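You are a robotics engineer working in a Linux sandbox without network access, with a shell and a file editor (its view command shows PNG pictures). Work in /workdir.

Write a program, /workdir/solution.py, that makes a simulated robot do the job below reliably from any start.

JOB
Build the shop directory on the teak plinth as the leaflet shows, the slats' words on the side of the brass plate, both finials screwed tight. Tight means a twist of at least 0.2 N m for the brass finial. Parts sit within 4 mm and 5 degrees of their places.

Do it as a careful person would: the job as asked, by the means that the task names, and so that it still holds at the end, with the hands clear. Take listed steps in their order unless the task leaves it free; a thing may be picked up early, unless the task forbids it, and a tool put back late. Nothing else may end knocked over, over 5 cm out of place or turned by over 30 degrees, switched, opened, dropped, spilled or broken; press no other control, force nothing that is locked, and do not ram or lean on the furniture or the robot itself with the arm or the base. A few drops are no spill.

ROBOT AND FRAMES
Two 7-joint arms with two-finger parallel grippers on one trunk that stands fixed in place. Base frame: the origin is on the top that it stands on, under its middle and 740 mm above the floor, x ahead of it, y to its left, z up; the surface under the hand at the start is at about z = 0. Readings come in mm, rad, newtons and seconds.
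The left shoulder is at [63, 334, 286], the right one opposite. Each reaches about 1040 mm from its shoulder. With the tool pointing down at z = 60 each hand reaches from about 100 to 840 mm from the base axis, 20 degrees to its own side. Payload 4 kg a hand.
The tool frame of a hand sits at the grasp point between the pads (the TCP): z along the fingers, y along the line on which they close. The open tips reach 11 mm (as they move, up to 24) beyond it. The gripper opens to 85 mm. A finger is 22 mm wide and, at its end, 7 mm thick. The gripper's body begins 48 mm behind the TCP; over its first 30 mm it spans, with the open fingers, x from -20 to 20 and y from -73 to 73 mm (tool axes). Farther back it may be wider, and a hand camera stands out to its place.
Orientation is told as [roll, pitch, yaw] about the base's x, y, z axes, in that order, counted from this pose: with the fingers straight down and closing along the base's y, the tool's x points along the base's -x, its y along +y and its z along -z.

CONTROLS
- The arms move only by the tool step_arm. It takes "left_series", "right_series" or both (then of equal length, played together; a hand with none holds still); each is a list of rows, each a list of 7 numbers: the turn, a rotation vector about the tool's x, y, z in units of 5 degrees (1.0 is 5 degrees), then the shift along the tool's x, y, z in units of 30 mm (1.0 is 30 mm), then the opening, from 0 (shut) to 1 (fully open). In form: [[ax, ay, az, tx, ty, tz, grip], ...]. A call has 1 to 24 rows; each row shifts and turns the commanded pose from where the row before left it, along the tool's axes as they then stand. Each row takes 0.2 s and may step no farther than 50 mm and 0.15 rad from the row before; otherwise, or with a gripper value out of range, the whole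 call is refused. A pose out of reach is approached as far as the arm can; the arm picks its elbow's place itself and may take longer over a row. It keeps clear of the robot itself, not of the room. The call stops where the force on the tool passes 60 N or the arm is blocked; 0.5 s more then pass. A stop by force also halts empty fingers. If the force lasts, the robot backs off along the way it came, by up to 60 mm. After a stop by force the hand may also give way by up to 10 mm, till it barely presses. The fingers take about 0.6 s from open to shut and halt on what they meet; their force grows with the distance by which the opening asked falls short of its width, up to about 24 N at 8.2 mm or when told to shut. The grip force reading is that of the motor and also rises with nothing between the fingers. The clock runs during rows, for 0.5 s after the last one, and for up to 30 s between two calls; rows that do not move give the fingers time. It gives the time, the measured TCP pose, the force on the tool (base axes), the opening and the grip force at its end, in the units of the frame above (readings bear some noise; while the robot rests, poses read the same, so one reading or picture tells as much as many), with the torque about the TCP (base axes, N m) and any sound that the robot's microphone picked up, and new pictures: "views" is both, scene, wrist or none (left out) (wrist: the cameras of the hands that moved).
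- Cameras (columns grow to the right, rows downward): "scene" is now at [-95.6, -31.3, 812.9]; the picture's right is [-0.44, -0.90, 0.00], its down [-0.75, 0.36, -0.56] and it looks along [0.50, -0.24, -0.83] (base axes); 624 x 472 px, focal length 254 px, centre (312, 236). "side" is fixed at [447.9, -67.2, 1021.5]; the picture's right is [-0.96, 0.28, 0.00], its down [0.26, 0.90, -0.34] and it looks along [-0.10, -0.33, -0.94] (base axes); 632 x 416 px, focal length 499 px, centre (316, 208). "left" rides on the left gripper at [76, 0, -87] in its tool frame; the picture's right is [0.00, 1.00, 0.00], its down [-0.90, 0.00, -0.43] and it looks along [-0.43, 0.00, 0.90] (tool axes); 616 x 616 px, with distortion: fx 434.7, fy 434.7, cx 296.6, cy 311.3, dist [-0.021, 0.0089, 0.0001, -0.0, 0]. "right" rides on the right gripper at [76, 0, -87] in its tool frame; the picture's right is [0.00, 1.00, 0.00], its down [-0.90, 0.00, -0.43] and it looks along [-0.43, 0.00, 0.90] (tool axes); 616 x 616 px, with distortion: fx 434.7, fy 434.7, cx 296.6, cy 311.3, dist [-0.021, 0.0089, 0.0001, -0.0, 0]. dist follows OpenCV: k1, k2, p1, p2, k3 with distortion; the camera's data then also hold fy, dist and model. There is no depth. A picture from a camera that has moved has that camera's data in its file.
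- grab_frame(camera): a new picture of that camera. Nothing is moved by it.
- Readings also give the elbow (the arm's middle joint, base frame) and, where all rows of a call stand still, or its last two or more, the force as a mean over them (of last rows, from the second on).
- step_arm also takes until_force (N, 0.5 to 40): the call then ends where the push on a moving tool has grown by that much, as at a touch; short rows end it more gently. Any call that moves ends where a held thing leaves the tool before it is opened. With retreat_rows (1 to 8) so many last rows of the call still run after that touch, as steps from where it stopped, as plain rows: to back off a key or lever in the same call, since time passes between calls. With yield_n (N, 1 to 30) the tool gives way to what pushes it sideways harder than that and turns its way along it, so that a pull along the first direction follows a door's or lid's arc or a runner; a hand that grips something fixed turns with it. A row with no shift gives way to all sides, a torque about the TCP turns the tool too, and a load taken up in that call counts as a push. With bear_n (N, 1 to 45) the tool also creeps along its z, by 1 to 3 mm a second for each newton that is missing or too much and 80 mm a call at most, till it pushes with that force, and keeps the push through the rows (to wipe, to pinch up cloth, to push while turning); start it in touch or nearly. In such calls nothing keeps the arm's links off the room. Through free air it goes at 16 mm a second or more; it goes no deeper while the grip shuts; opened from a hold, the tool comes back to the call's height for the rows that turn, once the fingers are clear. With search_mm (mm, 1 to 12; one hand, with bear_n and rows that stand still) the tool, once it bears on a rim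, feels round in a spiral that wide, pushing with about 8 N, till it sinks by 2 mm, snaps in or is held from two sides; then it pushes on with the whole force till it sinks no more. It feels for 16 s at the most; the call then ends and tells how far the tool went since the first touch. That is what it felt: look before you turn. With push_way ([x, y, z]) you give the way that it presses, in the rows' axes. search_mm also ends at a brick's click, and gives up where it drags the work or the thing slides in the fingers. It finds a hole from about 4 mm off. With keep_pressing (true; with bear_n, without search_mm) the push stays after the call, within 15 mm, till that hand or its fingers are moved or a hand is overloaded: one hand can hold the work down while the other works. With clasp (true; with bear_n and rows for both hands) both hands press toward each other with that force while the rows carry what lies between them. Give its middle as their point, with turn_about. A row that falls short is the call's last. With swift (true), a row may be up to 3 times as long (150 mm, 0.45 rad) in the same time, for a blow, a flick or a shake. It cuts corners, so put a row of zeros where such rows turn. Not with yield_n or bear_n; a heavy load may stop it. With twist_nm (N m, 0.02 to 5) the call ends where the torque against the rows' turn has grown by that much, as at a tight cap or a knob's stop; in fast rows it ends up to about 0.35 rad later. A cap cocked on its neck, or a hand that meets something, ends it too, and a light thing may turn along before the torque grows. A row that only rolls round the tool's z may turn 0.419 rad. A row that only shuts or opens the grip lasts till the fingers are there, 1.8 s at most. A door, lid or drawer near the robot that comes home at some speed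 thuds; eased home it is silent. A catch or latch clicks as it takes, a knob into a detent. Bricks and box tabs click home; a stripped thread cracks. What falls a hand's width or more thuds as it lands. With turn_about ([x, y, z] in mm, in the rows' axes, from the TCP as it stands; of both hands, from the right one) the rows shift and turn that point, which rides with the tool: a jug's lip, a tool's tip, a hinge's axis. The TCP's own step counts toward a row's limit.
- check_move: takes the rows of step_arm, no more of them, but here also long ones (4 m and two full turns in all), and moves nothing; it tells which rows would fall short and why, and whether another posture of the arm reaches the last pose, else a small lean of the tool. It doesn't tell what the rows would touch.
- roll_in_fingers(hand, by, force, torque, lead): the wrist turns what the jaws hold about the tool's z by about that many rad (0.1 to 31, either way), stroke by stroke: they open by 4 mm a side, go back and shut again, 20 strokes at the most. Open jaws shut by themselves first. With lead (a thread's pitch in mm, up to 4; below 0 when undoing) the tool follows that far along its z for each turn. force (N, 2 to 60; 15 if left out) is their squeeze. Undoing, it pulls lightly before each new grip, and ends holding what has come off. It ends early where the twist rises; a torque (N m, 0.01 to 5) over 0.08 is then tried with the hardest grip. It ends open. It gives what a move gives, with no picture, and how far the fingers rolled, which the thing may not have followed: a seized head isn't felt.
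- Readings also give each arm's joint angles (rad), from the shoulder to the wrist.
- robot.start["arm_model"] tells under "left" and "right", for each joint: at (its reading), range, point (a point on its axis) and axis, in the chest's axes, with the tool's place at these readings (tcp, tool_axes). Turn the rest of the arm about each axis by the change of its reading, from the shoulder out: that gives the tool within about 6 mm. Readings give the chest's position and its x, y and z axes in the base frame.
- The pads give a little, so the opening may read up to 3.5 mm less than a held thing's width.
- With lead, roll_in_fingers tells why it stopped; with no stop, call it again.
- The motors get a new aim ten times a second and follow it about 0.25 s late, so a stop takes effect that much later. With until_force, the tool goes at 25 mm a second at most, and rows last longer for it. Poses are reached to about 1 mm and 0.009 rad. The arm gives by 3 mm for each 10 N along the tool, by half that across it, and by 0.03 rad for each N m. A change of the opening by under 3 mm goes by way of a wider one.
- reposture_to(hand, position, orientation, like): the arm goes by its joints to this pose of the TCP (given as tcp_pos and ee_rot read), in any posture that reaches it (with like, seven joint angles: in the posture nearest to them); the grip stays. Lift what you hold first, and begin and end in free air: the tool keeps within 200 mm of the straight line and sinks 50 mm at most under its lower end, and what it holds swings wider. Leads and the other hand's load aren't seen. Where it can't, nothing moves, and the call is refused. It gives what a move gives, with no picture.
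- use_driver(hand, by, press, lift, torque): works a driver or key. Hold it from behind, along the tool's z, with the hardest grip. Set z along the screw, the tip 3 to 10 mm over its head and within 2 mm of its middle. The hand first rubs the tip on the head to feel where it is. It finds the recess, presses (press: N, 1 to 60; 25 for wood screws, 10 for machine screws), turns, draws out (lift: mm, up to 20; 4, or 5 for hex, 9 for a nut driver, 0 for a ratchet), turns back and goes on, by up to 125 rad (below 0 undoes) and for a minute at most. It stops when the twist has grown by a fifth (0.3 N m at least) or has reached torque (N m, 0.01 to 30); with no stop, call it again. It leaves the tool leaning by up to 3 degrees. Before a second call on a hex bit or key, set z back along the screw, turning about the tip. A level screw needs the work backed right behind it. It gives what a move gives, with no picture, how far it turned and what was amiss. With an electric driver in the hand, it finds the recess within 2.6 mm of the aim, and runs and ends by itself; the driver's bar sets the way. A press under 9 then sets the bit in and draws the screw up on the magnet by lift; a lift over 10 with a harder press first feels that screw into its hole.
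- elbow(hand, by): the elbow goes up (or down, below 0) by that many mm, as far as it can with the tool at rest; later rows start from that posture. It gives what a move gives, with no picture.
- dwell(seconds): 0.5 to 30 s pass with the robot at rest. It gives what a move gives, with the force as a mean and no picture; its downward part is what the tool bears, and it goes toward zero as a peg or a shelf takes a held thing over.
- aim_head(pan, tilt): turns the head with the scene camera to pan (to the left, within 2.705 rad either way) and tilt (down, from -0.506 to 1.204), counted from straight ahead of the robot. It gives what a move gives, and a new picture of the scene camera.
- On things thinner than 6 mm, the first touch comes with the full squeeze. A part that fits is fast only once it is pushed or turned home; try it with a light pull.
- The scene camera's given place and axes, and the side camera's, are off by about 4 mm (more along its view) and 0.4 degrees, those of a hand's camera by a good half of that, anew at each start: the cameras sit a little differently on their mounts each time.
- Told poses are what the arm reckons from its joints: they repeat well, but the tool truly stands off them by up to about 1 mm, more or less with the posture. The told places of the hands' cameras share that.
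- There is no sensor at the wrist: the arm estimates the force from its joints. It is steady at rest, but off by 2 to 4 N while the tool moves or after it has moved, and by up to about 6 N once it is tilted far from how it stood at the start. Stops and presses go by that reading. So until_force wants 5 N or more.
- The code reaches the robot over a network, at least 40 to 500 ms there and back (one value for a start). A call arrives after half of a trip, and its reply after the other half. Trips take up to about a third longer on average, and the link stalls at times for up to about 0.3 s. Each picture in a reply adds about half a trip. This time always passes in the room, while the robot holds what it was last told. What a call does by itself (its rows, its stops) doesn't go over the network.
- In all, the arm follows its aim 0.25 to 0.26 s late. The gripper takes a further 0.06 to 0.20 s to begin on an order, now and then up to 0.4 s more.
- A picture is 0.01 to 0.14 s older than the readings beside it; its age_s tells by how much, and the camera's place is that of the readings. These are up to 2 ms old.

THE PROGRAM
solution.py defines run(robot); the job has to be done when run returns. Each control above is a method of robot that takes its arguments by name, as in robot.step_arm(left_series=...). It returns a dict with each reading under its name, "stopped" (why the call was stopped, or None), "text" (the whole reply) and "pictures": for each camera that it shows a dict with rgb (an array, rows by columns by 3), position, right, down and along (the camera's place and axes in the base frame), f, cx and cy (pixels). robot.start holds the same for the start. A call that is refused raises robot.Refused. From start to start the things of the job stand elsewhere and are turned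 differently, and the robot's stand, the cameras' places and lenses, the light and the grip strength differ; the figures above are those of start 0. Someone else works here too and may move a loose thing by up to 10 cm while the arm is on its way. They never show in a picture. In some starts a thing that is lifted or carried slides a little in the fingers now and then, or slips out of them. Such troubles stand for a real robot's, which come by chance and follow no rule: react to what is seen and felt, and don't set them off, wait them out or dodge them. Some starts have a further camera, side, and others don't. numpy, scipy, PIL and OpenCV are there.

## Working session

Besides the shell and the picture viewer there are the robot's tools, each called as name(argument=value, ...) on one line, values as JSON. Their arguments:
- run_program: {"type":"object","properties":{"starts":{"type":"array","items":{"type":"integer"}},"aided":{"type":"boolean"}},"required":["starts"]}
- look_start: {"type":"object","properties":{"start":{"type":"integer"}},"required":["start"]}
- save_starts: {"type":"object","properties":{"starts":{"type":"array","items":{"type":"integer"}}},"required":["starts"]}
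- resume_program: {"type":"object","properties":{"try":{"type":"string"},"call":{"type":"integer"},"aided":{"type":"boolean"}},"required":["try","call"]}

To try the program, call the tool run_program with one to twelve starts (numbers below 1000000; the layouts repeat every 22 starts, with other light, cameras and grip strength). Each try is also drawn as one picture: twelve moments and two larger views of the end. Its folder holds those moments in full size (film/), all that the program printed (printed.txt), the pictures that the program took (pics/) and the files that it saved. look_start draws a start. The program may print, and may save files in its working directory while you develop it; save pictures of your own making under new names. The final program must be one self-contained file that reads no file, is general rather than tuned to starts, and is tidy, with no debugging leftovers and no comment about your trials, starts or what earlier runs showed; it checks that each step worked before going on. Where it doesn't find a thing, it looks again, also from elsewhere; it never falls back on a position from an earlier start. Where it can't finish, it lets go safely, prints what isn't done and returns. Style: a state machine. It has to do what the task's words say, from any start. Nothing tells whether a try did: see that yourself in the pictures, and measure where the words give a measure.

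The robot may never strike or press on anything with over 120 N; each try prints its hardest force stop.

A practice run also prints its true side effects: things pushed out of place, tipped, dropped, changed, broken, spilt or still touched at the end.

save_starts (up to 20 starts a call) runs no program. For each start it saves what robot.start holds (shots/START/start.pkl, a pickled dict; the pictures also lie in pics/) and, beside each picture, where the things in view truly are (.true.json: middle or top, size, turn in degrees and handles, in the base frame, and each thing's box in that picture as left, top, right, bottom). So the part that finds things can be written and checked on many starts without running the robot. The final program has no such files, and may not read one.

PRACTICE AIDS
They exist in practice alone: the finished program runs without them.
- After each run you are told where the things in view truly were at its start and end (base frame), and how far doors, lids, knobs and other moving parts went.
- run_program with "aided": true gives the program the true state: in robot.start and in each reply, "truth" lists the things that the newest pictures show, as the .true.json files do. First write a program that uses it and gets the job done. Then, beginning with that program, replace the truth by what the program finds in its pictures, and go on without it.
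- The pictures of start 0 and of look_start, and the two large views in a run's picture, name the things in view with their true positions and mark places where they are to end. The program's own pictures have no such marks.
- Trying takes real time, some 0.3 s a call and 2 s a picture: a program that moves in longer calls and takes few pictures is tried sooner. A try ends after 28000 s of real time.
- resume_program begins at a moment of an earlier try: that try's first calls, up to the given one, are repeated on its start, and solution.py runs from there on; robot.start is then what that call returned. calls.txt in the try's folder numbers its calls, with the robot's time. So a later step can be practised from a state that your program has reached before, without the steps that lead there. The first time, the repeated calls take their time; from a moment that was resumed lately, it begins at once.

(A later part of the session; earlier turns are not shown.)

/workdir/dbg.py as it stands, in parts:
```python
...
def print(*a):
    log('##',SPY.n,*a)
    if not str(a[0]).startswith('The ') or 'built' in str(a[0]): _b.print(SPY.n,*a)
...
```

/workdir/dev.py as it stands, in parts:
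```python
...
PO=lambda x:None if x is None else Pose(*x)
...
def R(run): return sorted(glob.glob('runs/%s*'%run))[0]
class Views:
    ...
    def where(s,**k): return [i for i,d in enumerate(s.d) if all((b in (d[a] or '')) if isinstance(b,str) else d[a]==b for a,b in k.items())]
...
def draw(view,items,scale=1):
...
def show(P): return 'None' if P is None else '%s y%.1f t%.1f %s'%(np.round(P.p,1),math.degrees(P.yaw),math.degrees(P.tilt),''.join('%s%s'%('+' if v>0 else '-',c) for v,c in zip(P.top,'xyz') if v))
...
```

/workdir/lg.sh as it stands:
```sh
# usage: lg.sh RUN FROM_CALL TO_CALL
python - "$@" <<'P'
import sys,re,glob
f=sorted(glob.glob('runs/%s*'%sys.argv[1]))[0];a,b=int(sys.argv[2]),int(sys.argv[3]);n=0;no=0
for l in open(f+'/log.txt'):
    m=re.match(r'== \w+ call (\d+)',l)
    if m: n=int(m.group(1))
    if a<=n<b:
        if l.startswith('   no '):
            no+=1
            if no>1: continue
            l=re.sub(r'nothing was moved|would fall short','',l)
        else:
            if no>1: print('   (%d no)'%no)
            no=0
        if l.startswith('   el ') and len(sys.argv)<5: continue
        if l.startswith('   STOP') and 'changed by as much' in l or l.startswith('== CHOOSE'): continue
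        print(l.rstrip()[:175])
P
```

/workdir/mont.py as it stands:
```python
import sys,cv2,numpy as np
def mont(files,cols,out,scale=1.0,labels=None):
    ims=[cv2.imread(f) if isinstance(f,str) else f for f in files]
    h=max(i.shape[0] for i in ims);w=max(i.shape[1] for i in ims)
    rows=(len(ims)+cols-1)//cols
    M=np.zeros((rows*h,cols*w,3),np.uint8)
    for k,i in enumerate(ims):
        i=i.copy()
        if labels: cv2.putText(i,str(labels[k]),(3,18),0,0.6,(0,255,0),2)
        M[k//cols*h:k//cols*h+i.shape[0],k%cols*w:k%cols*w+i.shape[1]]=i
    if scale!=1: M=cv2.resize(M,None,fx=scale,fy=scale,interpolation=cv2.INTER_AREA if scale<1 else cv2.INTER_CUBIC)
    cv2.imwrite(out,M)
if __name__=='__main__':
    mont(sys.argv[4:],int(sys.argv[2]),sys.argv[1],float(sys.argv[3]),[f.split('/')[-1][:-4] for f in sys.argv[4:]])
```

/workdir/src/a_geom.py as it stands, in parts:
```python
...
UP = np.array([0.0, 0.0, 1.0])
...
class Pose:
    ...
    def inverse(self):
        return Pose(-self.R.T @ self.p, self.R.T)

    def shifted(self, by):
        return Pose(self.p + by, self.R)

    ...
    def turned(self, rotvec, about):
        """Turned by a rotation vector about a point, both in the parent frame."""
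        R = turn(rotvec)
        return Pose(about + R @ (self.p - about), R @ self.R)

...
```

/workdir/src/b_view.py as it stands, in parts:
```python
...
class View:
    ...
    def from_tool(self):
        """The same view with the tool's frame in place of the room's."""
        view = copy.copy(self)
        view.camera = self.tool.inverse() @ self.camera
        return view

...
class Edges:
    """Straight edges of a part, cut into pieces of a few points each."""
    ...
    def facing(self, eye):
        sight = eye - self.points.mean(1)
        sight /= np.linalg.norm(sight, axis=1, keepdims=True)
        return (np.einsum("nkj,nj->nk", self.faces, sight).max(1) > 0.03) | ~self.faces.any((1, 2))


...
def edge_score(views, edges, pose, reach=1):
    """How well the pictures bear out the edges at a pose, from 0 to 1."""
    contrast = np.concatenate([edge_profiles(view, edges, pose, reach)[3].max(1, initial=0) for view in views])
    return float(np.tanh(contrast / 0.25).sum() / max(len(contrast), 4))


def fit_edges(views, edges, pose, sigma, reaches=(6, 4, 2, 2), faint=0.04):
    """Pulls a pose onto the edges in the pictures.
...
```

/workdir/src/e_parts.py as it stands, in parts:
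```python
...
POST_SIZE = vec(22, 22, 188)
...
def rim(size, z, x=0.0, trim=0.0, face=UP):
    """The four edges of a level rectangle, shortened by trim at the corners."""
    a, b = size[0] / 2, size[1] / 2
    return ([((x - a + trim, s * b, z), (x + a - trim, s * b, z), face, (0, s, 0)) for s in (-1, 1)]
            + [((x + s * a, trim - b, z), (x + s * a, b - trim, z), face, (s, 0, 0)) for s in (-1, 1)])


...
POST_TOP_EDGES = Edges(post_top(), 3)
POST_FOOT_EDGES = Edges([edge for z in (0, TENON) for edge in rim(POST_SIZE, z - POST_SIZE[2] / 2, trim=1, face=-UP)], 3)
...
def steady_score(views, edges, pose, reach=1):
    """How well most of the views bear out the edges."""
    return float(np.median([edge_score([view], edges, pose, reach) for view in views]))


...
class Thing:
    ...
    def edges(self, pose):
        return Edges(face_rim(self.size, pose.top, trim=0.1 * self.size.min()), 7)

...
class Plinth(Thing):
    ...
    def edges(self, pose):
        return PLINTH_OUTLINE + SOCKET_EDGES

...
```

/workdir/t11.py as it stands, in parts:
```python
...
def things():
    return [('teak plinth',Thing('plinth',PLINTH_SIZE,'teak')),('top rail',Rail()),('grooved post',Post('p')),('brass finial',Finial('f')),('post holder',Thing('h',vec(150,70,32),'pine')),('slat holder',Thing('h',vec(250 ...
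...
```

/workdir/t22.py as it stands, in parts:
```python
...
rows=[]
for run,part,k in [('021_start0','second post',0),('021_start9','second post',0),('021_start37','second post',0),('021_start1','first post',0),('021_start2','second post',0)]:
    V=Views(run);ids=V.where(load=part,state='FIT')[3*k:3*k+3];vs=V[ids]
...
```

View /workdir/tmp/a.png

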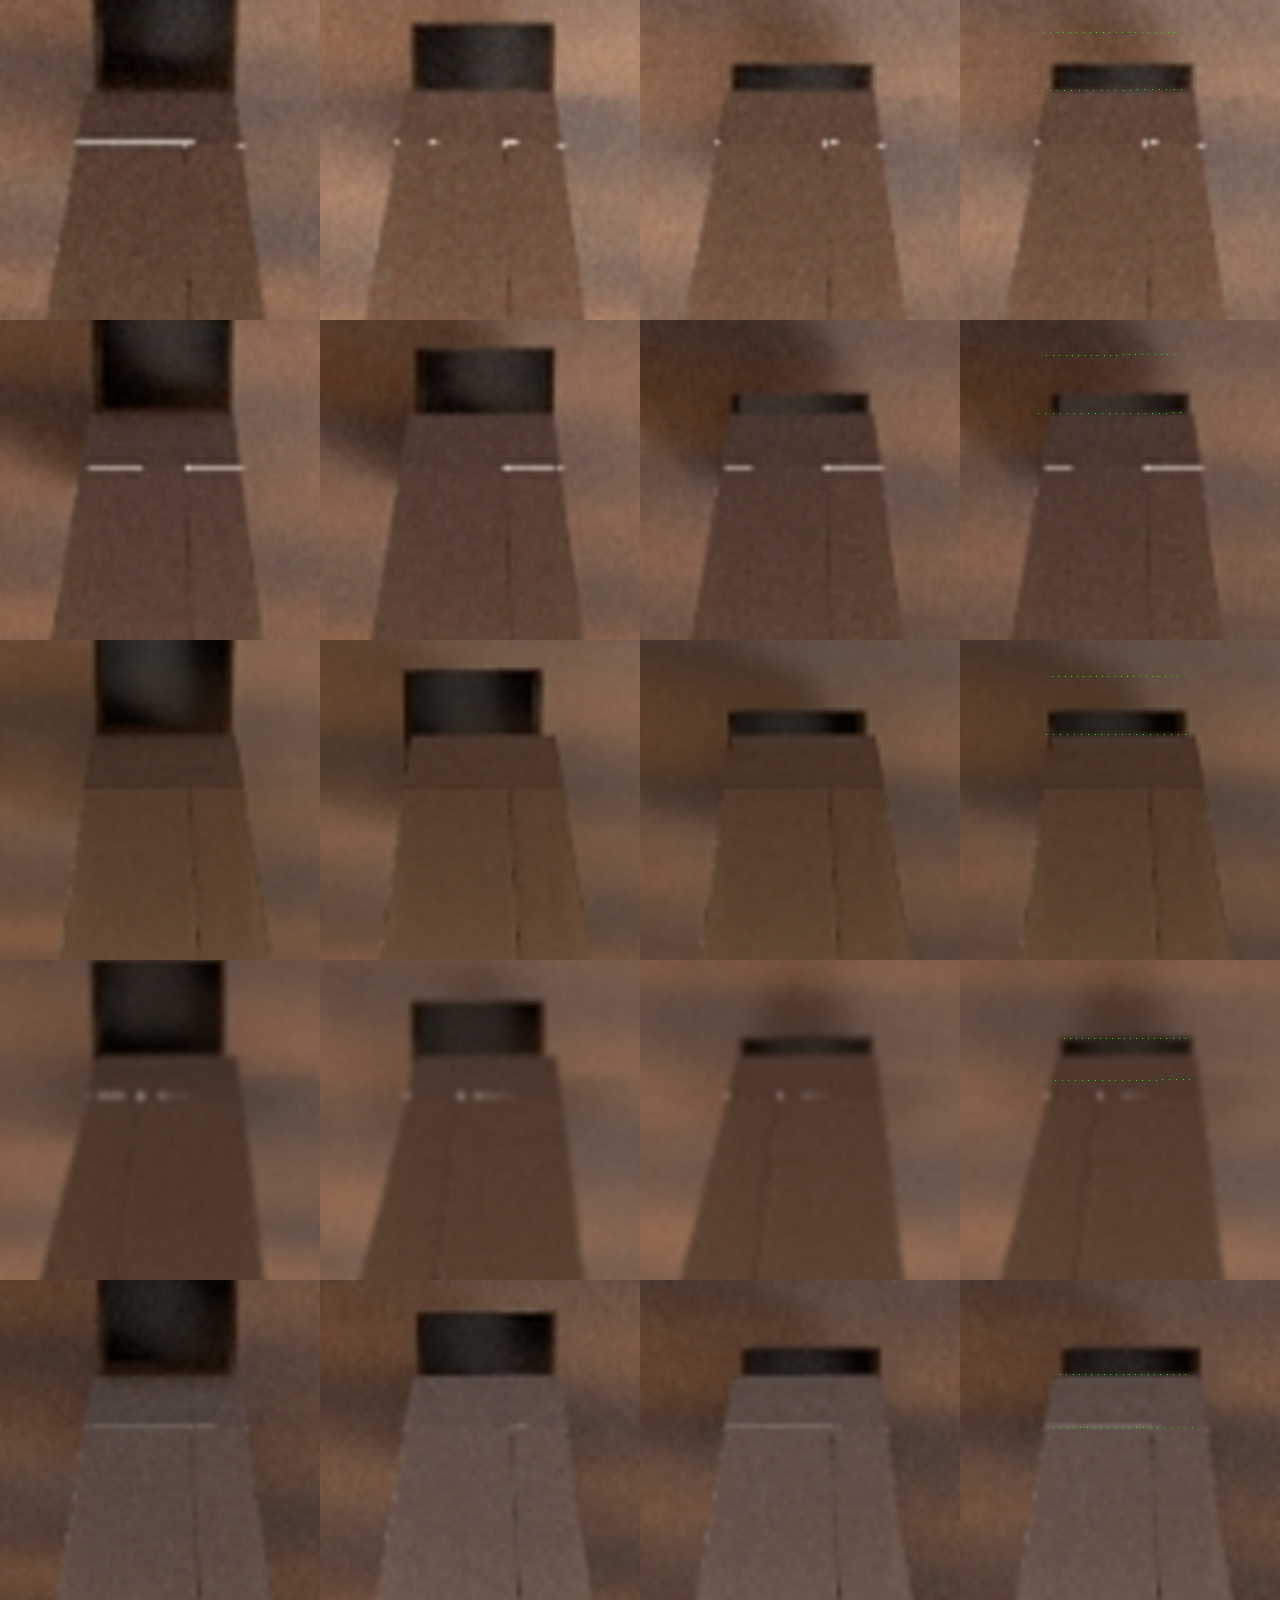

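```bash
cd /workdir && cat > t23.py <<'E'
from dev import *
V=Views('021_start0');ids=V.where(load='second post',state='FIT')[:3];vs=[v.from_tool() for v in V[ids]]
held=PO(vs[0].x['held'])
slides = [held.shifted(slide * held.R[:, 2]) for slide in np.arange(-22, 22, 0.5)]
held = max(slides, key=lambda pose: edge_score(vs[:1], POST_TOP_EDGES, pose))
B=Edges(rim(POST_SIZE,-94,trim=1,face=-UP),3,dark=1);T=Edges(rim(POST_SIZE,-64,trim=1,face=-UP),3)
for sw in np.arange(-0.07,0.07,0.004):
    P=held.turned([0,sw,0],held@(UP*88))
    print('%.3f'%sw,np.round([edge_score([v],B,P) for v in vs],2),np.round([edge_score([v],T,P) for v in vs],2),'%.2f'%steady_score(vs,POST_FOOT_EDGES,P),(B.facing(P.inverse()@vs[0].camera.p)).sum())
V=Views('021_start2');vs=V[[22,23,24]]
P=vs[0].things['plinth'];pl=Plinth()
Q,sh=fit_edges(vs,pl.edges(None),P,(2,2,.5,0,0,.01));print(show(P),show(Q),sh)
cv2.imwrite('tmp/a.png',np.hstack([draw(vs[0],[(pl.edges(None),P)],2)[:800,200:1000],draw(vs[0],[(pl.edges(None),Q)],2)[:800,200:1000]]))
E
python t23.py
```

```text
-0.070 [0.12 0.15 0.11] [0.18 0.2  0.16] 0.17 7
-0.066 [0.16 0.14 0.13] [0.15 0.2  0.16] 0.16 7
-0.062 [0.16 0.15 0.15] [0.16 0.18 0.14] 0.21 7
-0.058 [0.16 0.17 0.19] [0.15 0.17 0.13] 0.30 7
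-0.054 [0.2  0.19 0.21] [0.15 0.14 0.13] 0.32 7
-0.050 [0.88 0.54 0.44] [0.17 0.14 0.13] 0.34 7
-0.046 [0.88 0.58 0.44] [0.18 0.14 0.14] 0.36 7
-0.042 [0.89 0.6  0.45] [0.15 0.13 0.14] 0.37 7
-0.038 [0.88 0.57 0.39] [0.14 0.13 0.14] 0.35 7
-0.034 [0.85 0.52 0.33] [0.15 0.13 0.15] 0.32 7
-0.030 [0.63 0.26 0.21] [0.17 0.16 0.15] 0.22 7
-0.026 [0.21 0.07 0.1 ] [0.19 0.19 0.14] 0.19 7
-0.022 [0.25 0.1  0.1 ] [0.2  0.18 0.16] 0.19 7
-0.018 [0.41 0.16 0.16] [0.36 0.22 0.24] 0.21 7
-0.014 [0.87 0.65 0.65] [0.76 0.38 0.34] 0.52 7
-0.010 [0.99 0.93 0.94] [0.81 0.49 0.39] 0.71 7
-0.006 [1.   0.95 0.96] [0.87 0.52 0.41] 0.74 7
-0.002 [1.   0.95 0.96] [0.87 0.56 0.43] 0.76 7
0.002 [1.   0.95 0.97] [0.87 0.55 0.43] 0.75 7
0.006 [0.99 0.94 0.96] [0.87 0.54 0.41] 0.74 7
0.010 [0.95 0.72 0.77] [0.84 0.5  0.34] 0.65 7
0.014 [0.66 0.25 0.33] [0.76 0.39 0.28] 0.64 7
0.018 [0.52 0.24 0.36] [0.23 0.2  0.15] 0.53 7
0.022 [0.25 0.3  0.08] [0.21 0.2  0.14] 0.53 7
0.026 [0.03 0.33 0.08] [0.27 0.2  0.15] 0.56 7
0.030 [0.03 0.32 0.1 ] [0.47 0.24 0.23] 0.59 7
0.034 [0.   0.33 0.12] [0.84 0.67 0.69] 0.52 7
0.038 [0.   0.4  0.12] [0.95 0.91 0.94] 0.66 7
0.042 [0.11 0.36 0.11] [0.96 0.94 0.96] 0.73 7
0.046 [0.15 0.27 0.11] [0.96 0.93 0.96] 0.67 7
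0.050 [0.2  0.27 0.1 ] [0.96 0.94 0.96] 0.65 7
0.054 [0.28 0.   0.07] [0.96 0.94 0.96] 0.62 7
0.058 [0.33 0.03 0.05] [0.92 0.81 0.9 ] 0.62 7
0.062 [0.32 0.04 0.03] [0.72 0.34 0.99] 0.61 7
0.066 [0.36 0.08 0.03] [0.75 0.25 0.99] 0.57 7
[ 321.7 -376.9   19.5] y-25.7 t0.0 +z [ 321.1 -376.8   21.5] y-25.5 t0.0 +z 0.4509090909090909
```

View /workdir/tmp/a.png

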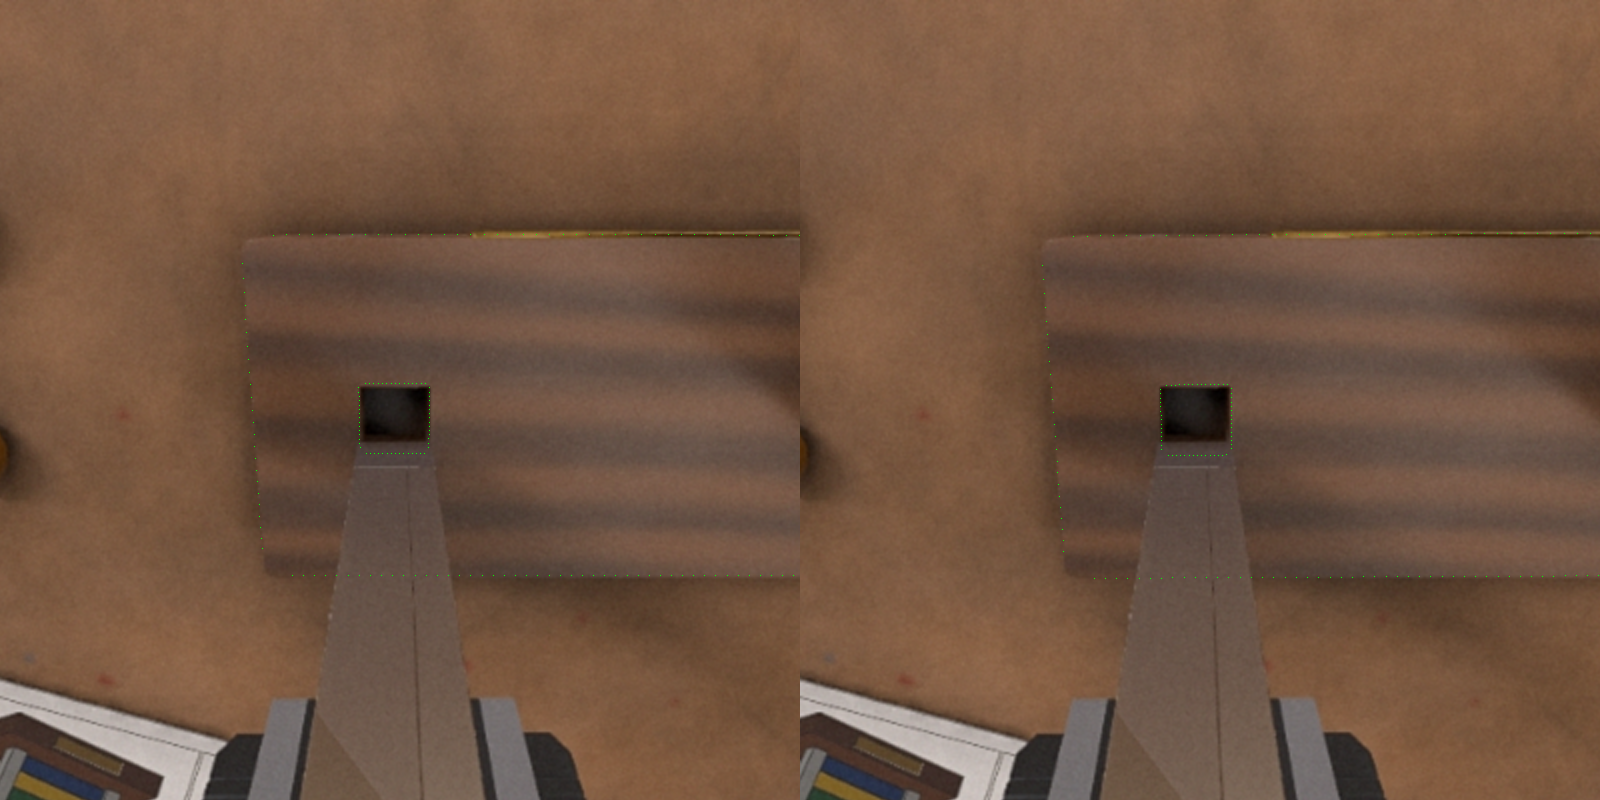

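```bash
cd /workdir && ls runs/021_start2 && sed -n 110,117p runs/021_start2/calls.txt | cut -c1-400; ls runs/021_start2/pics | head -5; du -sh runs/021_start2; df -h . | tail -1; sh lg.sh 021_start28 400 480 x | cut -c1-190
```

```text
calls.txt
film
film.png
log.txt
pics
printed.txt
snaps.pkl
solution.py
views.pkl
110 169.9 s step_arm
111 169.9 s grab_frame
112 171.0 s step_arm
113 171.0 s grab_frame
114 172.4 s step_arm
115 175.0 s step_arm
116 176.9 s step_arm
117 177.0 s check_move
000_left.json
000_left.png
000_right.json
000_right.png
000_scene.json
239M	runs/021_start2
/dev/vda        252G  4.7G   77G   6% /
== LOCATE call 414 t=786 cpu=22 green slat
   el 415 step right tcp [ 270. -334.  271.] roll122 elbow [ -22. -358.  698.] swivel -4 [ 16. -12.  12. 124.   4.  68. 119.]
   no 416 right hand : row 8, 9, 10 (row 8: the arm would meet the robot's body; short by 3.0 mm and 0.052 rad; another posture of the arm reaches the last pose)
   (2 no)
   el 419 step right tcp [ 192. -368.  258.] roll-14 elbow [ -39. -304.  694.] swivel -1 [-18. -14.   3. 129.  -2.  74. -13.]
   el 420 step right tcp [ 261. -384.  242.] roll-111 elbow [ -24. -261.  692.] swivel 2 [ -42.  -15.   -4.  133.  -18.   58. -100.]
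   view 59 call 421 right [ 260.6 -383.8  242.1] lean15 roll-111
   el 423 step right tcp [ 272. -355.  235.] roll-27 elbow [ -41. -313.  694.] swivel 4 [-12. -14.  -8. 133.   1.  54. -23.]
   view 60 call 424 right [ 272.3 -355.   235.4] lean8 roll-27
  fit green slat [ 289.9 -363.7  103.7] y-56.5 t0.0 +z m0.85 from [ 289.4 -364.3  103.7] y-56.9 t0.0 +z TRUE d[-0.1  0.3 -0.3] y-57 t0
## 424 The green slat is in place.
== LOCATE call 424 t=806 cpu=22 white slat
   el 426 step right tcp [ 366. -638.  381.] roll0 elbow [ 155. -403.  689.] swivel 4 [-35.  16.  15.  74.  -4.  90.   5.]
   el 427 repo right tcp [ 367. -638.  380.] roll0 elbow [ 153. -406.  689.] swivel 3 [-37.  16.  12.  74.  -4.  90.   4.]
   el 428 step left tcp [178. 170. 400.] roll1 elbow [ -6. 425. 691.] swivel -1 [ 53. -16.  -0. 102.   0.  93.   2.]
   el 430 step left tcp [204. -70. 149.] roll89 elbow [194. 187. 658.] swivel 3 [ 48.  28.  -4. 110. -33.  48. -65.]
   view 61 call 431 left [204.2 -70.1 149.2] lean26 roll89
   el 433 step left tcp [153. -86. 153.] roll0 elbow [140. 189. 674.] swivel 9 [ 62.  23. -20. 112.  13.  38. -12.]
   el 434 repo left tcp [154. -87. 152.] roll0 elbow [104. 179. 676.] swivel 1 [ 76.  22.  -2. 112.   1.  38.  -0.]
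   view 62 call 435 left [153.7 -86.7 152.3] lean8 roll0
  fit white slat [ 157.7 -104.6   21. ] y-53.4 t0.0 +z m0.99 from [ 157.5 -104.7   21. ] y-53.6 t0.0 +z TRUE d[-0.3  1.4  0. ] y-54 t0
   read white slat False [ 157.7 -104.6   21. ] y-53.4 t0.0 +z
== PLAN call 435 t=826 cpu=23 white slat
   el 437 step left tcp [179. 170. 400.] roll-0 elbow [ 12. 436. 690.] swivel 4 [ 63. -16.   7. 103.   2.  93.  -1.]
   el 440 step right tcp [ -50. -213.  258.] roll69 elbow [ 158. -142.  650.] swivel -43 [-120.  -31.   45.  132.   30.   87.   24.]
   TEXT 441 right hand out of reach, approached as far as the arm can: row 2 (row 2: the arm would meet the robot's body; short by 39.0 mm and 0.087 rad)
   el 441 step right tcp [ -17. -194.  250.] roll72 elbow [ 196. -302.  683.] swivel -16 [-171.  -20.   23.  135.   24.   75.   50.]
## 441 Trouble: the right arm did not get where it should (it fell short).
== RECOVER call 441 t=840 cpu=23 white slat
== FIND_PLINTH call 441 t=840 cpu=23 white slat
   REFUSED 442 reposture_to it found no way there; nothing moved
   no 443 right hand : row 2, 3, 4, 5, 6, 7, 8, 9, 10, 11, 12 (row 2: the arm would meet the robot's body; short by 53.0 mm and 0.035 rad; another posture of the ar
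   REFUSED 444 reposture_to it found no way there; nothing moved
   no 445 right hand : row 2, 3, 4, 5, 6, 7, 8, 9, 10, 11, 12 (row 2: the arm would meet the robot's body; short by 57.0 mm and 0.07 rad; another posture of the arm
   REFUSED 446 reposture_to it found no way there; nothing moved
   no 447 right hand : row 2, 3, 4, 5, 6, 7, 8, 9, 10, 11, 12 (row 2: the arm would meet the robot's body; short by 52.0 mm and 0.035 rad; another posture of the ar
   REFUSED 448 reposture_to it found no way there; nothing moved
   no 449 right hand : row 2, 3, 4, 5, 6, 7, 8, 9, 10 (row 2: the arm would meet the robot's body; short by 49.0 mm and 0.035 rad; another posture of the arm reache
   REFUSED 450 reposture_to it found no way there; nothing moved
   no 451 right hand : row 2, 3, 4, 5, 6, 7, 8, 9, 10, 11, 12 (row 2: the arm would meet the robot's body; short by 53.0 mm and 0.07 rad; another posture of the arm
   REFUSED 452 reposture_to it found no way there; nothing moved
   no 453 right hand : row 2, 3, 4, 5, 6, 7, 8, 9, 10, 11, 12 (row 2: the arm would meet the robot's body; short by 49.0 mm and 0.017 rad; another posture of the ar
   REFUSED 454 reposture_to it found no way there; nothing moved
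   el 456 step right tcp [ 118. -501.  202.] roll133 elbow [  40. -388.  702.] swivel 2 [-103.    8.   23.  138.  -31.   68.  156.]
   el 457 step right tcp [ 168. -443.  193.] roll143 elbow [  38. -456.  687.] swivel 3 [-98.  17.  15. 139. -30.  71. 169.]
   el 458 repo right tcp [ 169. -443.  194.] roll143 elbow [  14. -447.  687.] swivel -1 [-109.   17.    1.  139.  -29.   69.  165.]
   view 63 call 459 right [ 168.9 -443.   193.5] lean48 roll143
   el 461 step right tcp [ 348. -326.  235.] roll27 elbow [ 121. -343.  702.] swivel -3 [ -7.   9. -14. 112.   6.  67.  23.]
   view 64 call 462 right [ 347.9 -326.2  234.7] lean9 roll27
  fit plinth [ 289.7 -364.2   19.2] y-56.8 t0.0 +z m0.53 from [ 289.4 -364.3   19.2] y-56.9 t0.0 +z TRUE d[-0.3  0.8 -0.8] y-57 t0
== LOCATE call 462 t=860 cpu=24 white slat
   el 464 step right tcp [ 367. -639.  380.] roll0 elbow [ 156. -406.  688.] swivel 4 [-36.  17.  14.  74.  -4.  90.   4.]
   el 466 step left tcp [205. -70. 149.] roll89 elbow [174. 171. 658.] swivel -2 [ 56.  28.   6. 110. -38.  51. -60.]
   view 65 call 467 left [204.7 -69.8 148.7] lean26 roll89
   el 469 step left tcp [154. -86. 152.] roll0 elbow [124. 184. 675.] swivel 5 [ 68.  22. -12. 112.   8.  38.  -7.]
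   view 66 call 470 left [153.6 -85.7 151.9] lean8 roll0
  fit white slat [ 157.6 -104.6   21. ] y-53.4 t0.0 +z m1.00 from [ 157.7 -104.6   21. ] y-53.4 t0.0 +z TRUE d[-0.4  1.4  0. ] y-54 t0
   read white slat False [ 157.6 -104.6   21. ] y-53.4 t0.0 +z
== PLAN call 470 t=876 cpu=24 white slat
   el 472 step left tcp [178. 170. 400.] roll-0 elbow [ -6. 425. 690.] swivel -1 [ 52. -16.  -0. 102.  -0.  93.   2.]
   el 475 step right tcp [ -50. -213.  258.] roll69 elbow [ 173. -191.  667.] swivel -33 [-131.  -26.   41.  132.   27.   83.   32.]
   TEXT 476 right hand out of reach, approached as far as the arm can: row 2 (row 2: the arm would meet the robot's body; short by 39.0 mm and 0.087 rad)
   el 476 step right tcp [ -17. -195.  251.] roll72 elbow [ 199. -299.  682.] swivel -17 [-170.  -20.   23.  135.   24.   75.   50.]
## 476 Trouble: the right arm did not get where it should (it fell short).
== RECOVER call 476 t=890 cpu=25 white slat
== FIND_PLINTH call 476 t=890 cpu=25 white slat
   REFUSED 477 reposture_to it found no way there; nothing moved
   no 478 right hand : row 2, 3, 4, 5, 6, 7, 8, 9, 10, 11, 12 (row 2: the arm would meet the robot's body; short by 53.0 mm and 0.035 rad; another posture of the ar
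   REFUSED 479 reposture_to it found no way there; nothing moved
   no 480 right hand : row 2, 3, 4, 5, 6, 7, 8, 9, 10, 11, 12 (row 2: the arm would meet the robot's body; short by 57.0 mm and 0.07 rad; another posture of the arm
   REFUSED 481 reposture_to it found no way there; nothing moved
   no 482 right hand : row 2, 3, 4, 5, 6, 7, 8, 9, 10, 11, 12 (row 2: the arm would meet the robot's body; short by 52.0 mm and 0.035 rad; another posture of the ar
   REFUSED 483 reposture_to it found no way there; nothing moved
   no 484 right hand : row 2, 3, 4, 5, 6, 7, 8, 9, 10 (row 2: the arm would meet the robot's body; short by 49.0 mm and 0.035 rad; another posture of the arm reache
   REFUSED 485 reposture_to it found no way there; nothing moved
   no 486 right hand : row 2, 3, 4, 5, 6, 7, 8, 9, 10, 11, 12 (row 2: the arm would meet the robot's body; short by 42.0 mm and 0.646 rad; another posture of the ar
   REFUSED 487 reposture_to it found no way there; nothing moved
   no 488 right hand : row 2, 3, 4, 5, 6, 7, 8, 9, 10, 11, 12 (row 2: the arm would meet the robot's body; short by 53.0 mm and 0.07 rad; another posture of the arm
   REFUSED 489 reposture_to it found no way there; nothing moved
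   no 490 right hand : row 2, 3, 4, 5, 6, 7, 8, 9, 10, 11, 12 (row 2: the arm would meet the robot's body; short by 49.0 mm and 0.017 rad; another posture of the ar
   REFUSED 491 reposture_to it found no way there; nothing moved
   el 493 step right tcp [ 133. -490.  200.] roll136 elbow [  32. -401.  700.] swivel 1 [-107.   10.   16.  138.  -31.   68.  158.]
   el 494 step right tcp [ 168. -443.  194.] roll144 elbow [  28. -453.  687.] swivel 2 [-102.   17.   10.  139.  -30.   70.  168.]
   view 67 call 495 right [ 168.5 -443.   193.5] lean48 roll144
   el 497 step right tcp [ 347. -326.  234.] roll27 elbow [ 120. -335.  702.] swivel -1 [  1.   8.  -5. 113.   5.  67.  25.]
   view 68 call 498 right [ 346.9 -326.4  233.7] lean9 roll27
  fit plinth [ 289.7 -364.4   19.2] y-56.8 t0.0 +z m0.53 from [ 289.7 -364.2   19.2] y-56.8 t0.0 +z TRUE d[-0.3  0.6 -0.8] y-57 t0
```

```bash
cd /workdir && sh lg.sh 021_start9 495 548 x | cut -c1-200 | head -60; echo ------; sh lg.sh 021_start37 700 760 x | cut -c1-200 | head -50
```

```text
== LOCATE call 498 t=766 cpu=29 yellow slat
   el 500 step right tcp [ 363. -640.  380.] roll0 elbow [ 143. -416.  689.] swivel 1 [-44.  16.   3.  74.  -1.  90.   2.]
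   el 502 step left tcp [171. -56. 190.] roll106 elbow [161. 253. 687.] swivel 7 [ 40.  18. -18. 118. -30.  41. -85.]
   el 503 repo left tcp [170. -57. 190.] roll106 elbow [134. 236. 689.] swivel 1 [ 54.  17.  -1. 118. -38.  44. -78.]
   view 91 call 504 left [170.3 -56.6 189.9] lean26 roll106
   el 506 step left tcp [ 118. -129.  278.] roll-16 elbow [131. 207. 682.] swivel 11 [ 62.  20. -27.  90.   8.  65.   8.]
   el 507 step left tcp [ 105. -140.  282.] roll-22 elbow [134. 203. 680.] swivel 12 [ 62.  21. -28.  89.   8.  65.  13.]
   el 508 repo left tcp [ 105. -140.  281.] roll-22 elbow [ 83. 200. 685.] swivel 1 [82. 18.  0. 90. -4. 64. 24.]
   view 92 call 509 left [ 105.1 -139.9  281.4] lean8 roll-22
  fit yellow slat [ 108.7 -133.3   21. ] y-39.5 t0.0 +z m0.97 from [ 106.6 -132.8   21. ] y-39.7 t0.0 +z TRUE d[-1.3 -0.3  0. ] y-39 t0
   read yellow slat False [ 108.7 -133.3   21. ] y-39.5 t0.0 +z
== PLAN call 509 t=786 cpu=29 yellow slat
   el 511 step left tcp [178. 170. 400.] roll0 elbow [ 21. 443. 689.] swivel 6 [ 68. -17.  10. 103.   3.  93.  -4.]
== REGRASP call 511 t=789 cpu=29 yellow slat
  pick left yellow slat grasp [ 0.   0.  20.7] lean0
   el 515 step left tcp [ 108. -133.  101.] roll45 elbow [ 82.  90. 631.] swivel -1 [ 86.  35.   3. 100.  -3.  46. -42.]
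   view 93 call 516 left [ 108.  -133.1  101.3] lean0 roll45
   el 517 step left tcp [ 108. -133.  102.] roll45 elbow [ 82.  90. 631.] swivel -1 [ 86.  35.   3. 100.  -3.  46. -42.]
   el 518 step left tcp [ 108. -133.   71.] roll45 elbow [ 85.  72. 618.] swivel -1 [ 86.  38.   3. 101.  -3.  41. -42.]
   el 519 step left tcp [ 108. -133.   41.] roll45 elbow [ 87.  54. 602.] swivel -1 [ 86.  41.   3. 102.  -3.  37. -41.]
   push 519 [ 107.8 -132.8   41.3] short -0.4 F [ 1.1 -0.1  1.1]
   el 520 step left tcp [ 108. -133.   42.] roll45 elbow [ 87.  54. 603.] swivel -1 [ 86.  41.   3. 102.  -3.  37. -41.]
   el 521 step left tcp [ 108. -133.   82.] roll45 elbow [ 84.  79. 622.] swivel -1 [ 86.  37.   3. 100.  -3.  43. -42.]
  picked 521 5.9
  put left [ -85. -155.   13.] y157.5 t0.0 +z lean0
   el 523 step left tcp [ -57. -156.   62.] roll-76 elbow [ 98.  26. 574.] swivel 25 [ 84.  47. -32.  93.  31.  49.  51.]
   el 524 step left tcp [ -86. -155.   54.] roll-95 elbow [ 95.  12. 559.] swivel 29 [ 85.  50. -37.  92.  37.  51.  66.]
   el 525 step left tcp [ -85. -155.   34.] roll-95 elbow [ 93.   3. 549.] swivel 29 [ 85.  52. -36.  93.  38.  48.  65.]
   push 525 [ -85.1 -155.4   33.6] short 0.9 F [ 0.7 -0.3  2.4]
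   el 526 step left tcp [ -85. -155.   32.] roll-95 elbow [ 92.   2. 548.] swivel 29 [ 85.  52. -36.  93.  38.  48.  65.]
   el 527 step left tcp [ -85. -155.   93.] roll-95 elbow [101.  29. 577.] swivel 29 [ 83.  47. -40.  90.  34.  56.  68.]
== LOCATE call 527 t=816 cpu=30 yellow slat
   el 528 step left tcp [ -85. -155.   92.] roll-95 elbow [101.  29. 577.] swivel 29 [ 83.  47. -40.  90.  34.  56.  68.]
   el 529 repo left tcp [ -85. -155.   93.] roll-96 elbow [ 12.  63. 607.] swivel 7 [101.  40.  -8.  91.   7.  49.  90.]
   el 531 step left tcp [-142. -142.  141.] roll-65 elbow [ 24. -41. 482.] swivel 59 [ 97.  63. -69.  77.  70. 101.  27.]
   REFUSED 532 reposture_to it found no way there; nothing moved
   view 94 call 533 left [-142.4 -142.5  141.3] lean26 roll-65
  fit yellow slat [ -86.5 -156.9   13. ] y157.6 t0.0 +z m0.98 from [ -85. -155.   13.] y157.5 t0.0 +z TRUE d[-0.5 -1.9  0. ] y158 t0
   read yellow slat False [ -86.5 -156.9   13. ] y157.6 t0.0 +z
== PLAN call 533 t=825 cpu=30 yellow slat
   REFUSED 534 reposture_to it found no way there; nothing moved
   no 535 left hand : row 4, 5, 6, 7, 8, 9, 10, 11, 12 (row 4: the arm would meet the robot's body; short by 65.0 mm and 0.262 rad; another posture of the arm reach
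   REFUSED 536 reposture_to it found no way there; nothing moved
   REFUSED 537 reposture_to it found no way there; nothing moved
   REFUSED 538 reposture_to it found no way there; nothing moved
   el 540 step left tcp [ -63. -130.  142.] roll-71 elbow [ 99. -29. 503.] swivel 58 [ 85.  60. -71.  90.  70.  97.  26.]
   REFUSED 541 reposture_to it found no way there; nothing moved
   REFUSED 542 reposture_to it found no way there; nothing moved
   no 543 left hand : row 3, 4, 5, 6, 7, 8, 9, 10, 11, 12 (row 3: the arm would meet the robot's body; short by 55.0 mm and 0.227 rad; another posture of the arm re
   REFUSED 544 reposture_to it found no way there; nothing moved
   no 545 left hand : row 3, 4, 5, 6, 7, 8, 9, 10, 11, 12 (row 3: the arm would meet the robot's body; short by 55.0 mm and 0.227 rad; another posture of the arm re
   REFUSED 546 reposture_to it found no way there; nothing moved
   no 547 left hand : row 3, 4, 5, 6, 7, 8, 9, 10, 11, 12 (row 3: the arm would meet the robot's body; short by 55.0 mm and 0.227 rad; another posture of the arm re
## 547 Trouble: the left arm finds no way to [178. 170. 400.].
== RECOVER call 547 t=829 cpu=30 yellow slat
== FIND_PLINTH call 547 t=829 cpu=30 yellow slat
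   REFUSED 548 reposture_to it found no way there; nothing moved
   no 549 left hand : row 3, 4, 5, 6, 7, 8, 9, 10, 11, 12 (row 3: the arm would meet the robot's body; short by 55.0 mm and 0.227 rad; another posture of the arm re
   REFUSED 550 reposture_to it found no way there; nothing moved
   no 551 left hand : row 7, 8, 9, 10, 11, 12 (row 7: the arm would meet the robot's body; short by 7.0 mm and 0.0 rad; no clear posture reaches the last pose from
------
== RECOVER call 747 t=1393 cpu=34 second finial
== FIND_PLINTH call 747 t=1393 cpu=34 second finial
   el 748 repo right tcp [ 315. -485.  104.] roll91 elbow [ 460. -200.  285.] swivel 113 [-163.  -89.  -56.  129.  -67.  109. -175.]
   no 749 right hand : row 2, 3, 4, 5, 6, 7, 8, 9, 10, 11, 12 (row 2: joint 6, 7 at its end (1 is at the shoulder); short by 14.0 mm and 0.227 rad; another posture
   el 750 repo right tcp [ 315. -485.  104.] roll91 elbow [ 460. -200.  285.] swivel 113 [-163.  -89.  -56.  129.  -67.  109. -175.]
   no 751 right hand : row 2, 3, 4, 5, 6, 7, 8, 9, 10, 11 (row 2: joint 6, 7 at its end (1 is at the shoulder); short by 17.0 mm and 0.262 rad; another posture of t
   el 752 repo right tcp [ 315. -485.  104.] roll91 elbow [ 460. -200.  285.] swivel 113 [-163.  -89.  -56.  129.  -67.  109. -175.]
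   no 753 right hand : row 2, 3, 4, 5, 6, 7, 8, 9, 10, 11, 12 (row 2: joint 6, 7 at its end (1 is at the shoulder); short by 11.0 mm and 0.192 rad; another posture
   el 754 repo right tcp [ 315. -485.  104.] roll91 elbow [ 460. -200.  285.] swivel 113 [-163.  -89.  -56.  129.  -67.  109. -175.]
   no 755 right hand : row 2, 3, 4, 5, 6, 7, 8, 9, 10, 11, 12 (row 2: joint 6, 7 at its end (1 is at the shoulder); short by 16.0 mm and 0.209 rad; another posture
   el 756 repo right tcp [ 315. -485.  104.] roll91 elbow [ 460. -200.  285.] swivel 113 [-163.  -89.  -56.  129.  -67.  109. -175.]
   no 757 right hand : row 2, 3, 4, 5, 6, 7, 8, 9, 10, 11 (row 2: joint 6, 7 at its end (1 is at the shoulder); short by 20.0 mm and 0.262 rad; another posture of t
   el 758 repo right tcp [ 315. -485.  104.] roll91 elbow [ 460. -200.  285.] swivel 113 [-163.  -89.  -56.  129.  -67.  109. -175.]
   no 759 right hand : row 2, 3, 4, 5, 6, 7, 8, 9, 10, 11, 12 (row 2: joint 6, 7 at its end (1 is at the shoulder); short by 14.0 mm and 0.192 rad; another posture
   el 760 repo right tcp [ 315. -485.  104.] roll91 elbow [ 460. -200.  285.] swivel 113 [-163.  -89.  -56.  129.  -67.  109. -175.]
   no 761 right hand : row 7, 8, 9, 10, 11 (row 7: joint 1, 7 at its end (1 is at the shoulder); short by 11.0 mm and 0.087 rad; another posture of the arm reaches
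   el 762 repo right tcp [ 315. -485.  104.] roll91 elbow [ 460. -200.  285.] swivel 113 [-163.  -89.  -56.  129.  -67.  109. -175.]
   no 763 right hand : row 2, 3, 4, 5, 6, 7, 8, 9, 10, 11, 12 (row 2: joint 6, 7 at its end (1 is at the shoulder); short by 23.0 mm and 0.209 rad; another posture
   el 764 repo right tcp [ 315. -485.  104.] roll91 elbow [ 460. -200.  285.] swivel 113 [-163.  -89.  -56.  129.  -67.  109. -175.]
   no 765 right hand : row 2, 3, 4, 5, 6, 7, 8, 9, 10 (row 2: joint 6, 7 at its end (1 is at the shoulder); short by 24.0 mm and 0.279 rad; another posture of the a
   el 766 repo right tcp [ 315. -485.  104.] roll91 elbow [ 460. -200.  285.] swivel 113 [-163.  -89.  -56.  129.  -67.  109. -175.]
   no 767 right hand : row 2, 3, 4, 5, 6, 7, 8, 9, 10, 11, 12 (row 2: joint 6, 7 at its end (1 is at the shoulder); short by 14.0 mm and 0.175 rad; another posture
   el 768 repo right tcp [ 315. -485.  104.] roll91 elbow [ 460. -200.  285.] swivel 113 [-163.  -89.  -56.  129.  -67.  109. -175.]
   no 769 right hand : row 6, 7, 8, 9, 10, 11 (row 6: joint 1, 7 at its end (1 is at the shoulder); short by 16.0 mm and 0.105 rad; another posture of the arm reach
   el 770 repo right tcp [ 315. -485.  104.] roll91 elbow [ 460. -200.  285.] swivel 113 [-163.  -89.  -56.  129.  -67.  109. -175.]
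   no 771 right hand : row 8, 9, 10, 11 (row 8: joint 1 at its end (1 is at the shoulder); short by 10.0 mm and 0.087 rad; another posture of the arm reaches the la
   el 772 repo right tcp [ 315. -485.  104.] roll91 elbow [ 460. -200.  285.] swivel 113 [-163.  -89.  -56.  129.  -67.  109. -175.]
   no 773 right hand : row 6, 7, 8, 9, 10, 11 (row 6: joint 1, 7 at its end (1 is at the shoulder); short by 6.0 mm and 0.035 rad; another posture of the arm reache
   el 774 repo right tcp [ 315. -485.  104.] roll91 elbow [ 460. -200.  285.] swivel 113 [-163.  -89.  -56.  129.  -67.  109. -175.]
   no 775 right hand : row 2, 3, 4, 5, 6, 7, 8, 9, 10, 11 (row 2: joint 6, 7 at its end (1 is at the shoulder); short by 26.0 mm and 0.244 rad; another posture of t
   el 776 repo right tcp [ 315. -485.  104.] roll91 elbow [ 460. -200.  285.] swivel 113 [-163.  -89.  -56.  129.  -67.  109. -175.]
   no 777 right hand : row 2, 3, 4, 5, 6, 7, 8, 9, 10, 11, 12 (row 2: joint 6, 7 at its end (1 is at the shoulder); short by 21.0 mm and 0.192 rad; another posture
   el 778 repo right tcp [ 315. -485.  104.] roll91 elbow [ 460. -200.  285.] swivel 113 [-163.  -89.  -56.  129.  -67.  109. -175.]
   no 779 right hand : row 2, 3, 4, 5, 6, 7, 8, 9, 10, 11, 12 (row 2: joint 6, 7 at its end (1 is at the shoulder); short by 29.0 mm and 0.244 rad; another posture
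   el 780 repo right tcp [ 315. -485.  104.] roll91 elbow [ 460. -200.  285.] swivel 113 [-163.  -89.  -56.  129.  -67.  109. -175.]
   no 781 right hand : row 5, 6, 7, 8, 9, 10, 11 (row 5: joint 1, 7 at its end (1 is at the shoulder); short by 6.0 mm and 0.035 rad; another posture of the arm rea
   el 782 repo right tcp [ 315. -485.  104.] roll91 elbow [ 460. -200.  285.] swivel 113 [-163.  -89.  -56.  129.  -67.  109. -175.]
   no 783 right hand : row 7, 8, 9, 10, 11 (row 7: joint 1, 7 at its end (1 is at the shoulder); short by 6.0 mm and 0.035 rad; another posture of the arm reaches t
   el 784 repo right tcp [ 315. -485.  104.] roll91 elbow [ 460. -200.  285.] swivel 113 [-163.  -89.  -56.  129.  -67.  109. -175.]
   no 785 right hand : row 2, 3, 4, 5, 6, 7, 8, 9, 10 (row 2: joint 6, 7 at its end (1 is at the shoulder); short by 29.0 mm and 0.262 rad; another posture of the a
   el 786 repo right tcp [ 315. -485.  104.] roll91 elbow [ 460. -200.  285.] swivel 113 [-163.  -89.  -56.  129.  -67.  109. -175.]
   no 787 right hand : row 2, 3, 4, 5, 6, 7, 8, 9, 10, 11, 12 (row 2: joint 6, 7 at its end (1 is at the shoulder); short by 21.0 mm and 0.175 rad; another posture
   el 788 repo right tcp [ 315. -485.  104.] roll91 elbow [ 460. -200.  285.] swivel 113 [-163.  -89.  -56.  129.  -67.  109. -175.]
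   no 789 right hand : row 2, 3, 4, 5, 6, 7, 8, 9, 10, 11, 12 (row 2: joint 6, 7 at its end (1 is at the shoulder); short by 5.0 mm and 0.0 rad; another posture of
   el 790 repo right tcp [ 315. -485.  104.] roll91 elbow [ 460. -200.  285.] swivel 113 [-163.  -89.  -56.  129.  -67.  109. -175.]
   no 791 right hand : row 3, 4, 5, 6, 7, 8, 9, 10, 11, 12 (row 3: joint 6, 7 at its end (1 is at the shoulder); short by 26.0 mm and 0.017 rad; another posture of
   el 792 repo right tcp [ 315. -485.  104.] roll91 elbow [ 460. -200.  285.] swivel 113 [-163.  -89.  -56.  129.  -67.  109. -175.]
   no 793 right hand : row 2, 3, 4, 5, 6, 7, 8, 9, 10, 11, 12 (row 2: joint 6, 7 at its end (1 is at the shoulder); short by 10.0 mm and 0.0 rad; another posture of
   el 794 repo right tcp [ 315. -485.  104.] roll91 elbow [ 460. -200.  285.] swivel 113 [-163.  -89.  -56.  129.  -67.  109. -175.]
   no 795 right hand : row 2, 3, 4, 5, 6, 7, 8, 9, 10, 11, 12 (row 2: joint 6, 7 at its end (1 is at the shoulder); short by 15.0 mm and 0.017 rad; another posture
```

```bash
cd /workdir && sh lg.sh 021_start0 130 200 | cut -c1-200 | head -60; echo -----; grep -B7 -A1 "Trouble: the right arm did not" runs/021_start30/log.txt runs/021_start43/log.txt | cut -d- -f2- | cut -c1-210
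```

```text
== LOCATE call 133 t=184 cpu=13 blue slat
   view 30 call 140 left [ 151.1 -104.1  150.1] lean26 roll109
   view 31 call 145 left [ 121.4 -131.3  152.6] lean8 roll-45
  fit blue slat [ 111.7 -149.8   21. ] y-42.7 t0.0 +z m0.97 from [ 111.4 -147.1   21. ] y-42.8 t0.0 +z TRUE d[-0.3 -1.8  0. ] y-43 t0
   read blue slat False [ 111.7 -149.8   21. ] y-42.7 t0.0 +z
== PLAN call 145 t=206 cpu=13 blue slat
== REGRASP call 147 t=210 cpu=13 blue slat
  pick left blue slat grasp [ 0.   0.  20.7] lean0
   view 32 call 152 left [ 111.7 -149.7  101.8] lean0 roll42
   push 155 [ 111.3 -149.3   41.4] short -0.3 F [ 0.2 -1.9  1.6]
## 157 Trouble: the blue slat slipped out of the fingers.
== RECOVER call 157 t=222 cpu=14 blue slat
== FIND_PLINTH call 157 t=222 cpu=14 blue slat
   STOP 159 stopped in row 2 (left hand): the held thing left the tool; the commanded pose is now the
## 159 Trouble: the left arm did not get where it should (stopped in row 2 (left hand): the held thing left the tool; the commanded pose is now the measured one).
== RECOVER call 159 t=223 cpu=14 blue slat
== FIND_PLINTH call 159 t=223 cpu=14 blue slat
   view 33 call 164 right [ 289.8 -429.8  234.5] lean9 roll-96
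   view 34 call 169 right [ 377.5 -322.4  233.7] lean9 roll43
  fit plinth [ 334.5 -376.3   18.7] y-39.4 t0.0 +z m0.61 from [ 334.2 -376.3   18.7] y-39.3 t0.0 +z TRUE d[ 1.5  0.7 -1.3] y-39 t0
== LOCATE call 169 t=240 cpu=14 blue slat
   view 35 call 176 left [ 159.6 -180.3  143.1] lean26 roll38
  fit blue slat [  96.6 -165.3   11. ] y137.4 t0.0 -y m0.92 from [ 110.8 -149.4   15. ] y-42.6 t0.1 +z TRUE d[-1.4 -2.3 -5. ] y-43 t114
   read blue slat False [  96.6 -165.3   11. ] y-42.6 t0.0 +y
== PLAN call 176 t=252 cpu=15 blue slat
== REGRASP call 178 t=256 cpu=15 blue slat
## 178 Trouble: no hand can get at the blue slat.
== RECOVER call 178 t=256 cpu=15 blue slat
== FIND_PLINTH call 178 t=256 cpu=15 blue slat
   view 36 call 181 right [ 289.8 -430.2  234.2] lean9 roll-96
   view 37 call 186 right [ 378.9 -323.   234.1] lean9 roll42
  fit plinth [ 334.1 -376.5   18.7] y-38.9 t0.0 +z m0.61 from [ 334.5 -376.3   18.7] y-39.4 t0.0 +z TRUE d[ 1.1  0.5 -1.3] y-39 t0
== LOCATE call 186 t=270 cpu=16 blue slat
   view 38 call 192 left [ 107.8 -163.7  142.1] lean5 roll-91
   view 39 call 197 left [ 107.3 -153.7  142.1] lean6 roll130
  fit blue slat [  98.1 -163.    11. ] y-42.7 t0.0 +y m0.90 from [  96.6 -165.3   11. ] y-42.6 t0.0 +y TRUE d[ 0.1  0.  -5. ] y-43 t114
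   read blue slat False [  98.1 -163.    11. ] y-42.7 t0.0 +y
== PLAN call 197 t=292 cpu=17 blue slat
-----
   read white slat True [174.7 -60.2  21. ] y-39.0 t0.0 +z
== PLAN call 861 t=1280 cpu=43 white slat
== FIT call 862 t=1280 cpu=43 white slat
  pick right white slat grasp [36.  0. 23.] lean0
   TEXT 864 right hand out of reach, approached as far as the arm can: row 13 (row 13: the arm would meet the robot's body; short by 3.0 mm and 0.052 rad)
   el 864 step right tcp [ 114. -216.  197.] roll57 elbow [  37. -427.  695.] swivel 7 [ 73. -13. -17. 142.  11.  58.  58.]
   el 865 step right tcp [ 57. -79. 130.] roll-58 elbow [  73. -239.  696.] swivel -4 [ 85.  13. -12. 133.  12.  39. -69.]
runs/021_start30/log.txt:## 865 Trouble: the right arm did not get where it should (it fell short).
== RECOVER call 865 t=1288 cpu=43 white slat
-
   push 165 [272.4  88.5  35.9] short -0.1 F [-0.8  0.7 -1.2]
   el 166 step right tcp [272.  88.  36.] roll-108 elbow [191. -81. 598.] swivel -1 [  63.   42.    1.  102.   -1.   36. -107.]
   el 167 step right tcp [273.  88.  76.] roll-108 elbow [ 179. -102.  619.] swivel -0 [  64.   38.    1.  100.   -1.   42. -107.]
  picked 167 5.9
   TEXT 169 right hand out of reach, approached as far as the arm can: row 5 (row 5: the arm would meet the other arm; short by 20.0 mm and 0.0 rad)
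   el 169 step right tcp [281.  80. 173.] roll-107 elbow [ 425. -198.  448.] swivel -82 [  22.   68.  -97.   93.   68.   95. -162.]
   el 170 step right tcp [228. -80.  94.] roll-101 elbow [ 399. -309.  534.] swivel -60 [   5.   55.  -84.  129.   64.   64. -170.]
runs/021_start43/log.txt:## 170 Trouble: the right arm did not get where it should (it fell short).
== RECOVER call 170 t=309 cpu=13 blue slat
-
   read yellow slat True [276.3 113.5  13. ] y-44.7 t0.0 +z
== PLAN call 295 t=556 cpu=17 yellow slat
== FIT call 296 t=556 cpu=17 yellow slat
  pick right yellow slat grasp [36.  0. 23.] lean0
   TEXT 298 right hand out of reach, approached as far as the arm can: row 18 (row 18: the arm would meet the other arm; short by 13.0 mm and 0.017 rad)
   el 298 step right tcp [299.  81. 185.] roll-89 elbow [  85. -102.  639.] swivel 21 [ 85.  32.  39.  92. -21.  63. -69.]
   el 299 step right tcp [299.  82. 157.] roll-92 elbow [ 90. -88. 629.] swivel 22 [ 85.  35.  38.  94. -23.  59. -70.]
runs/021_start43/log.txt:## 299 Trouble: the right arm did not get where it should (it fell short).
== RECOVER call 299 t=563 cpu=17 yellow slat
```

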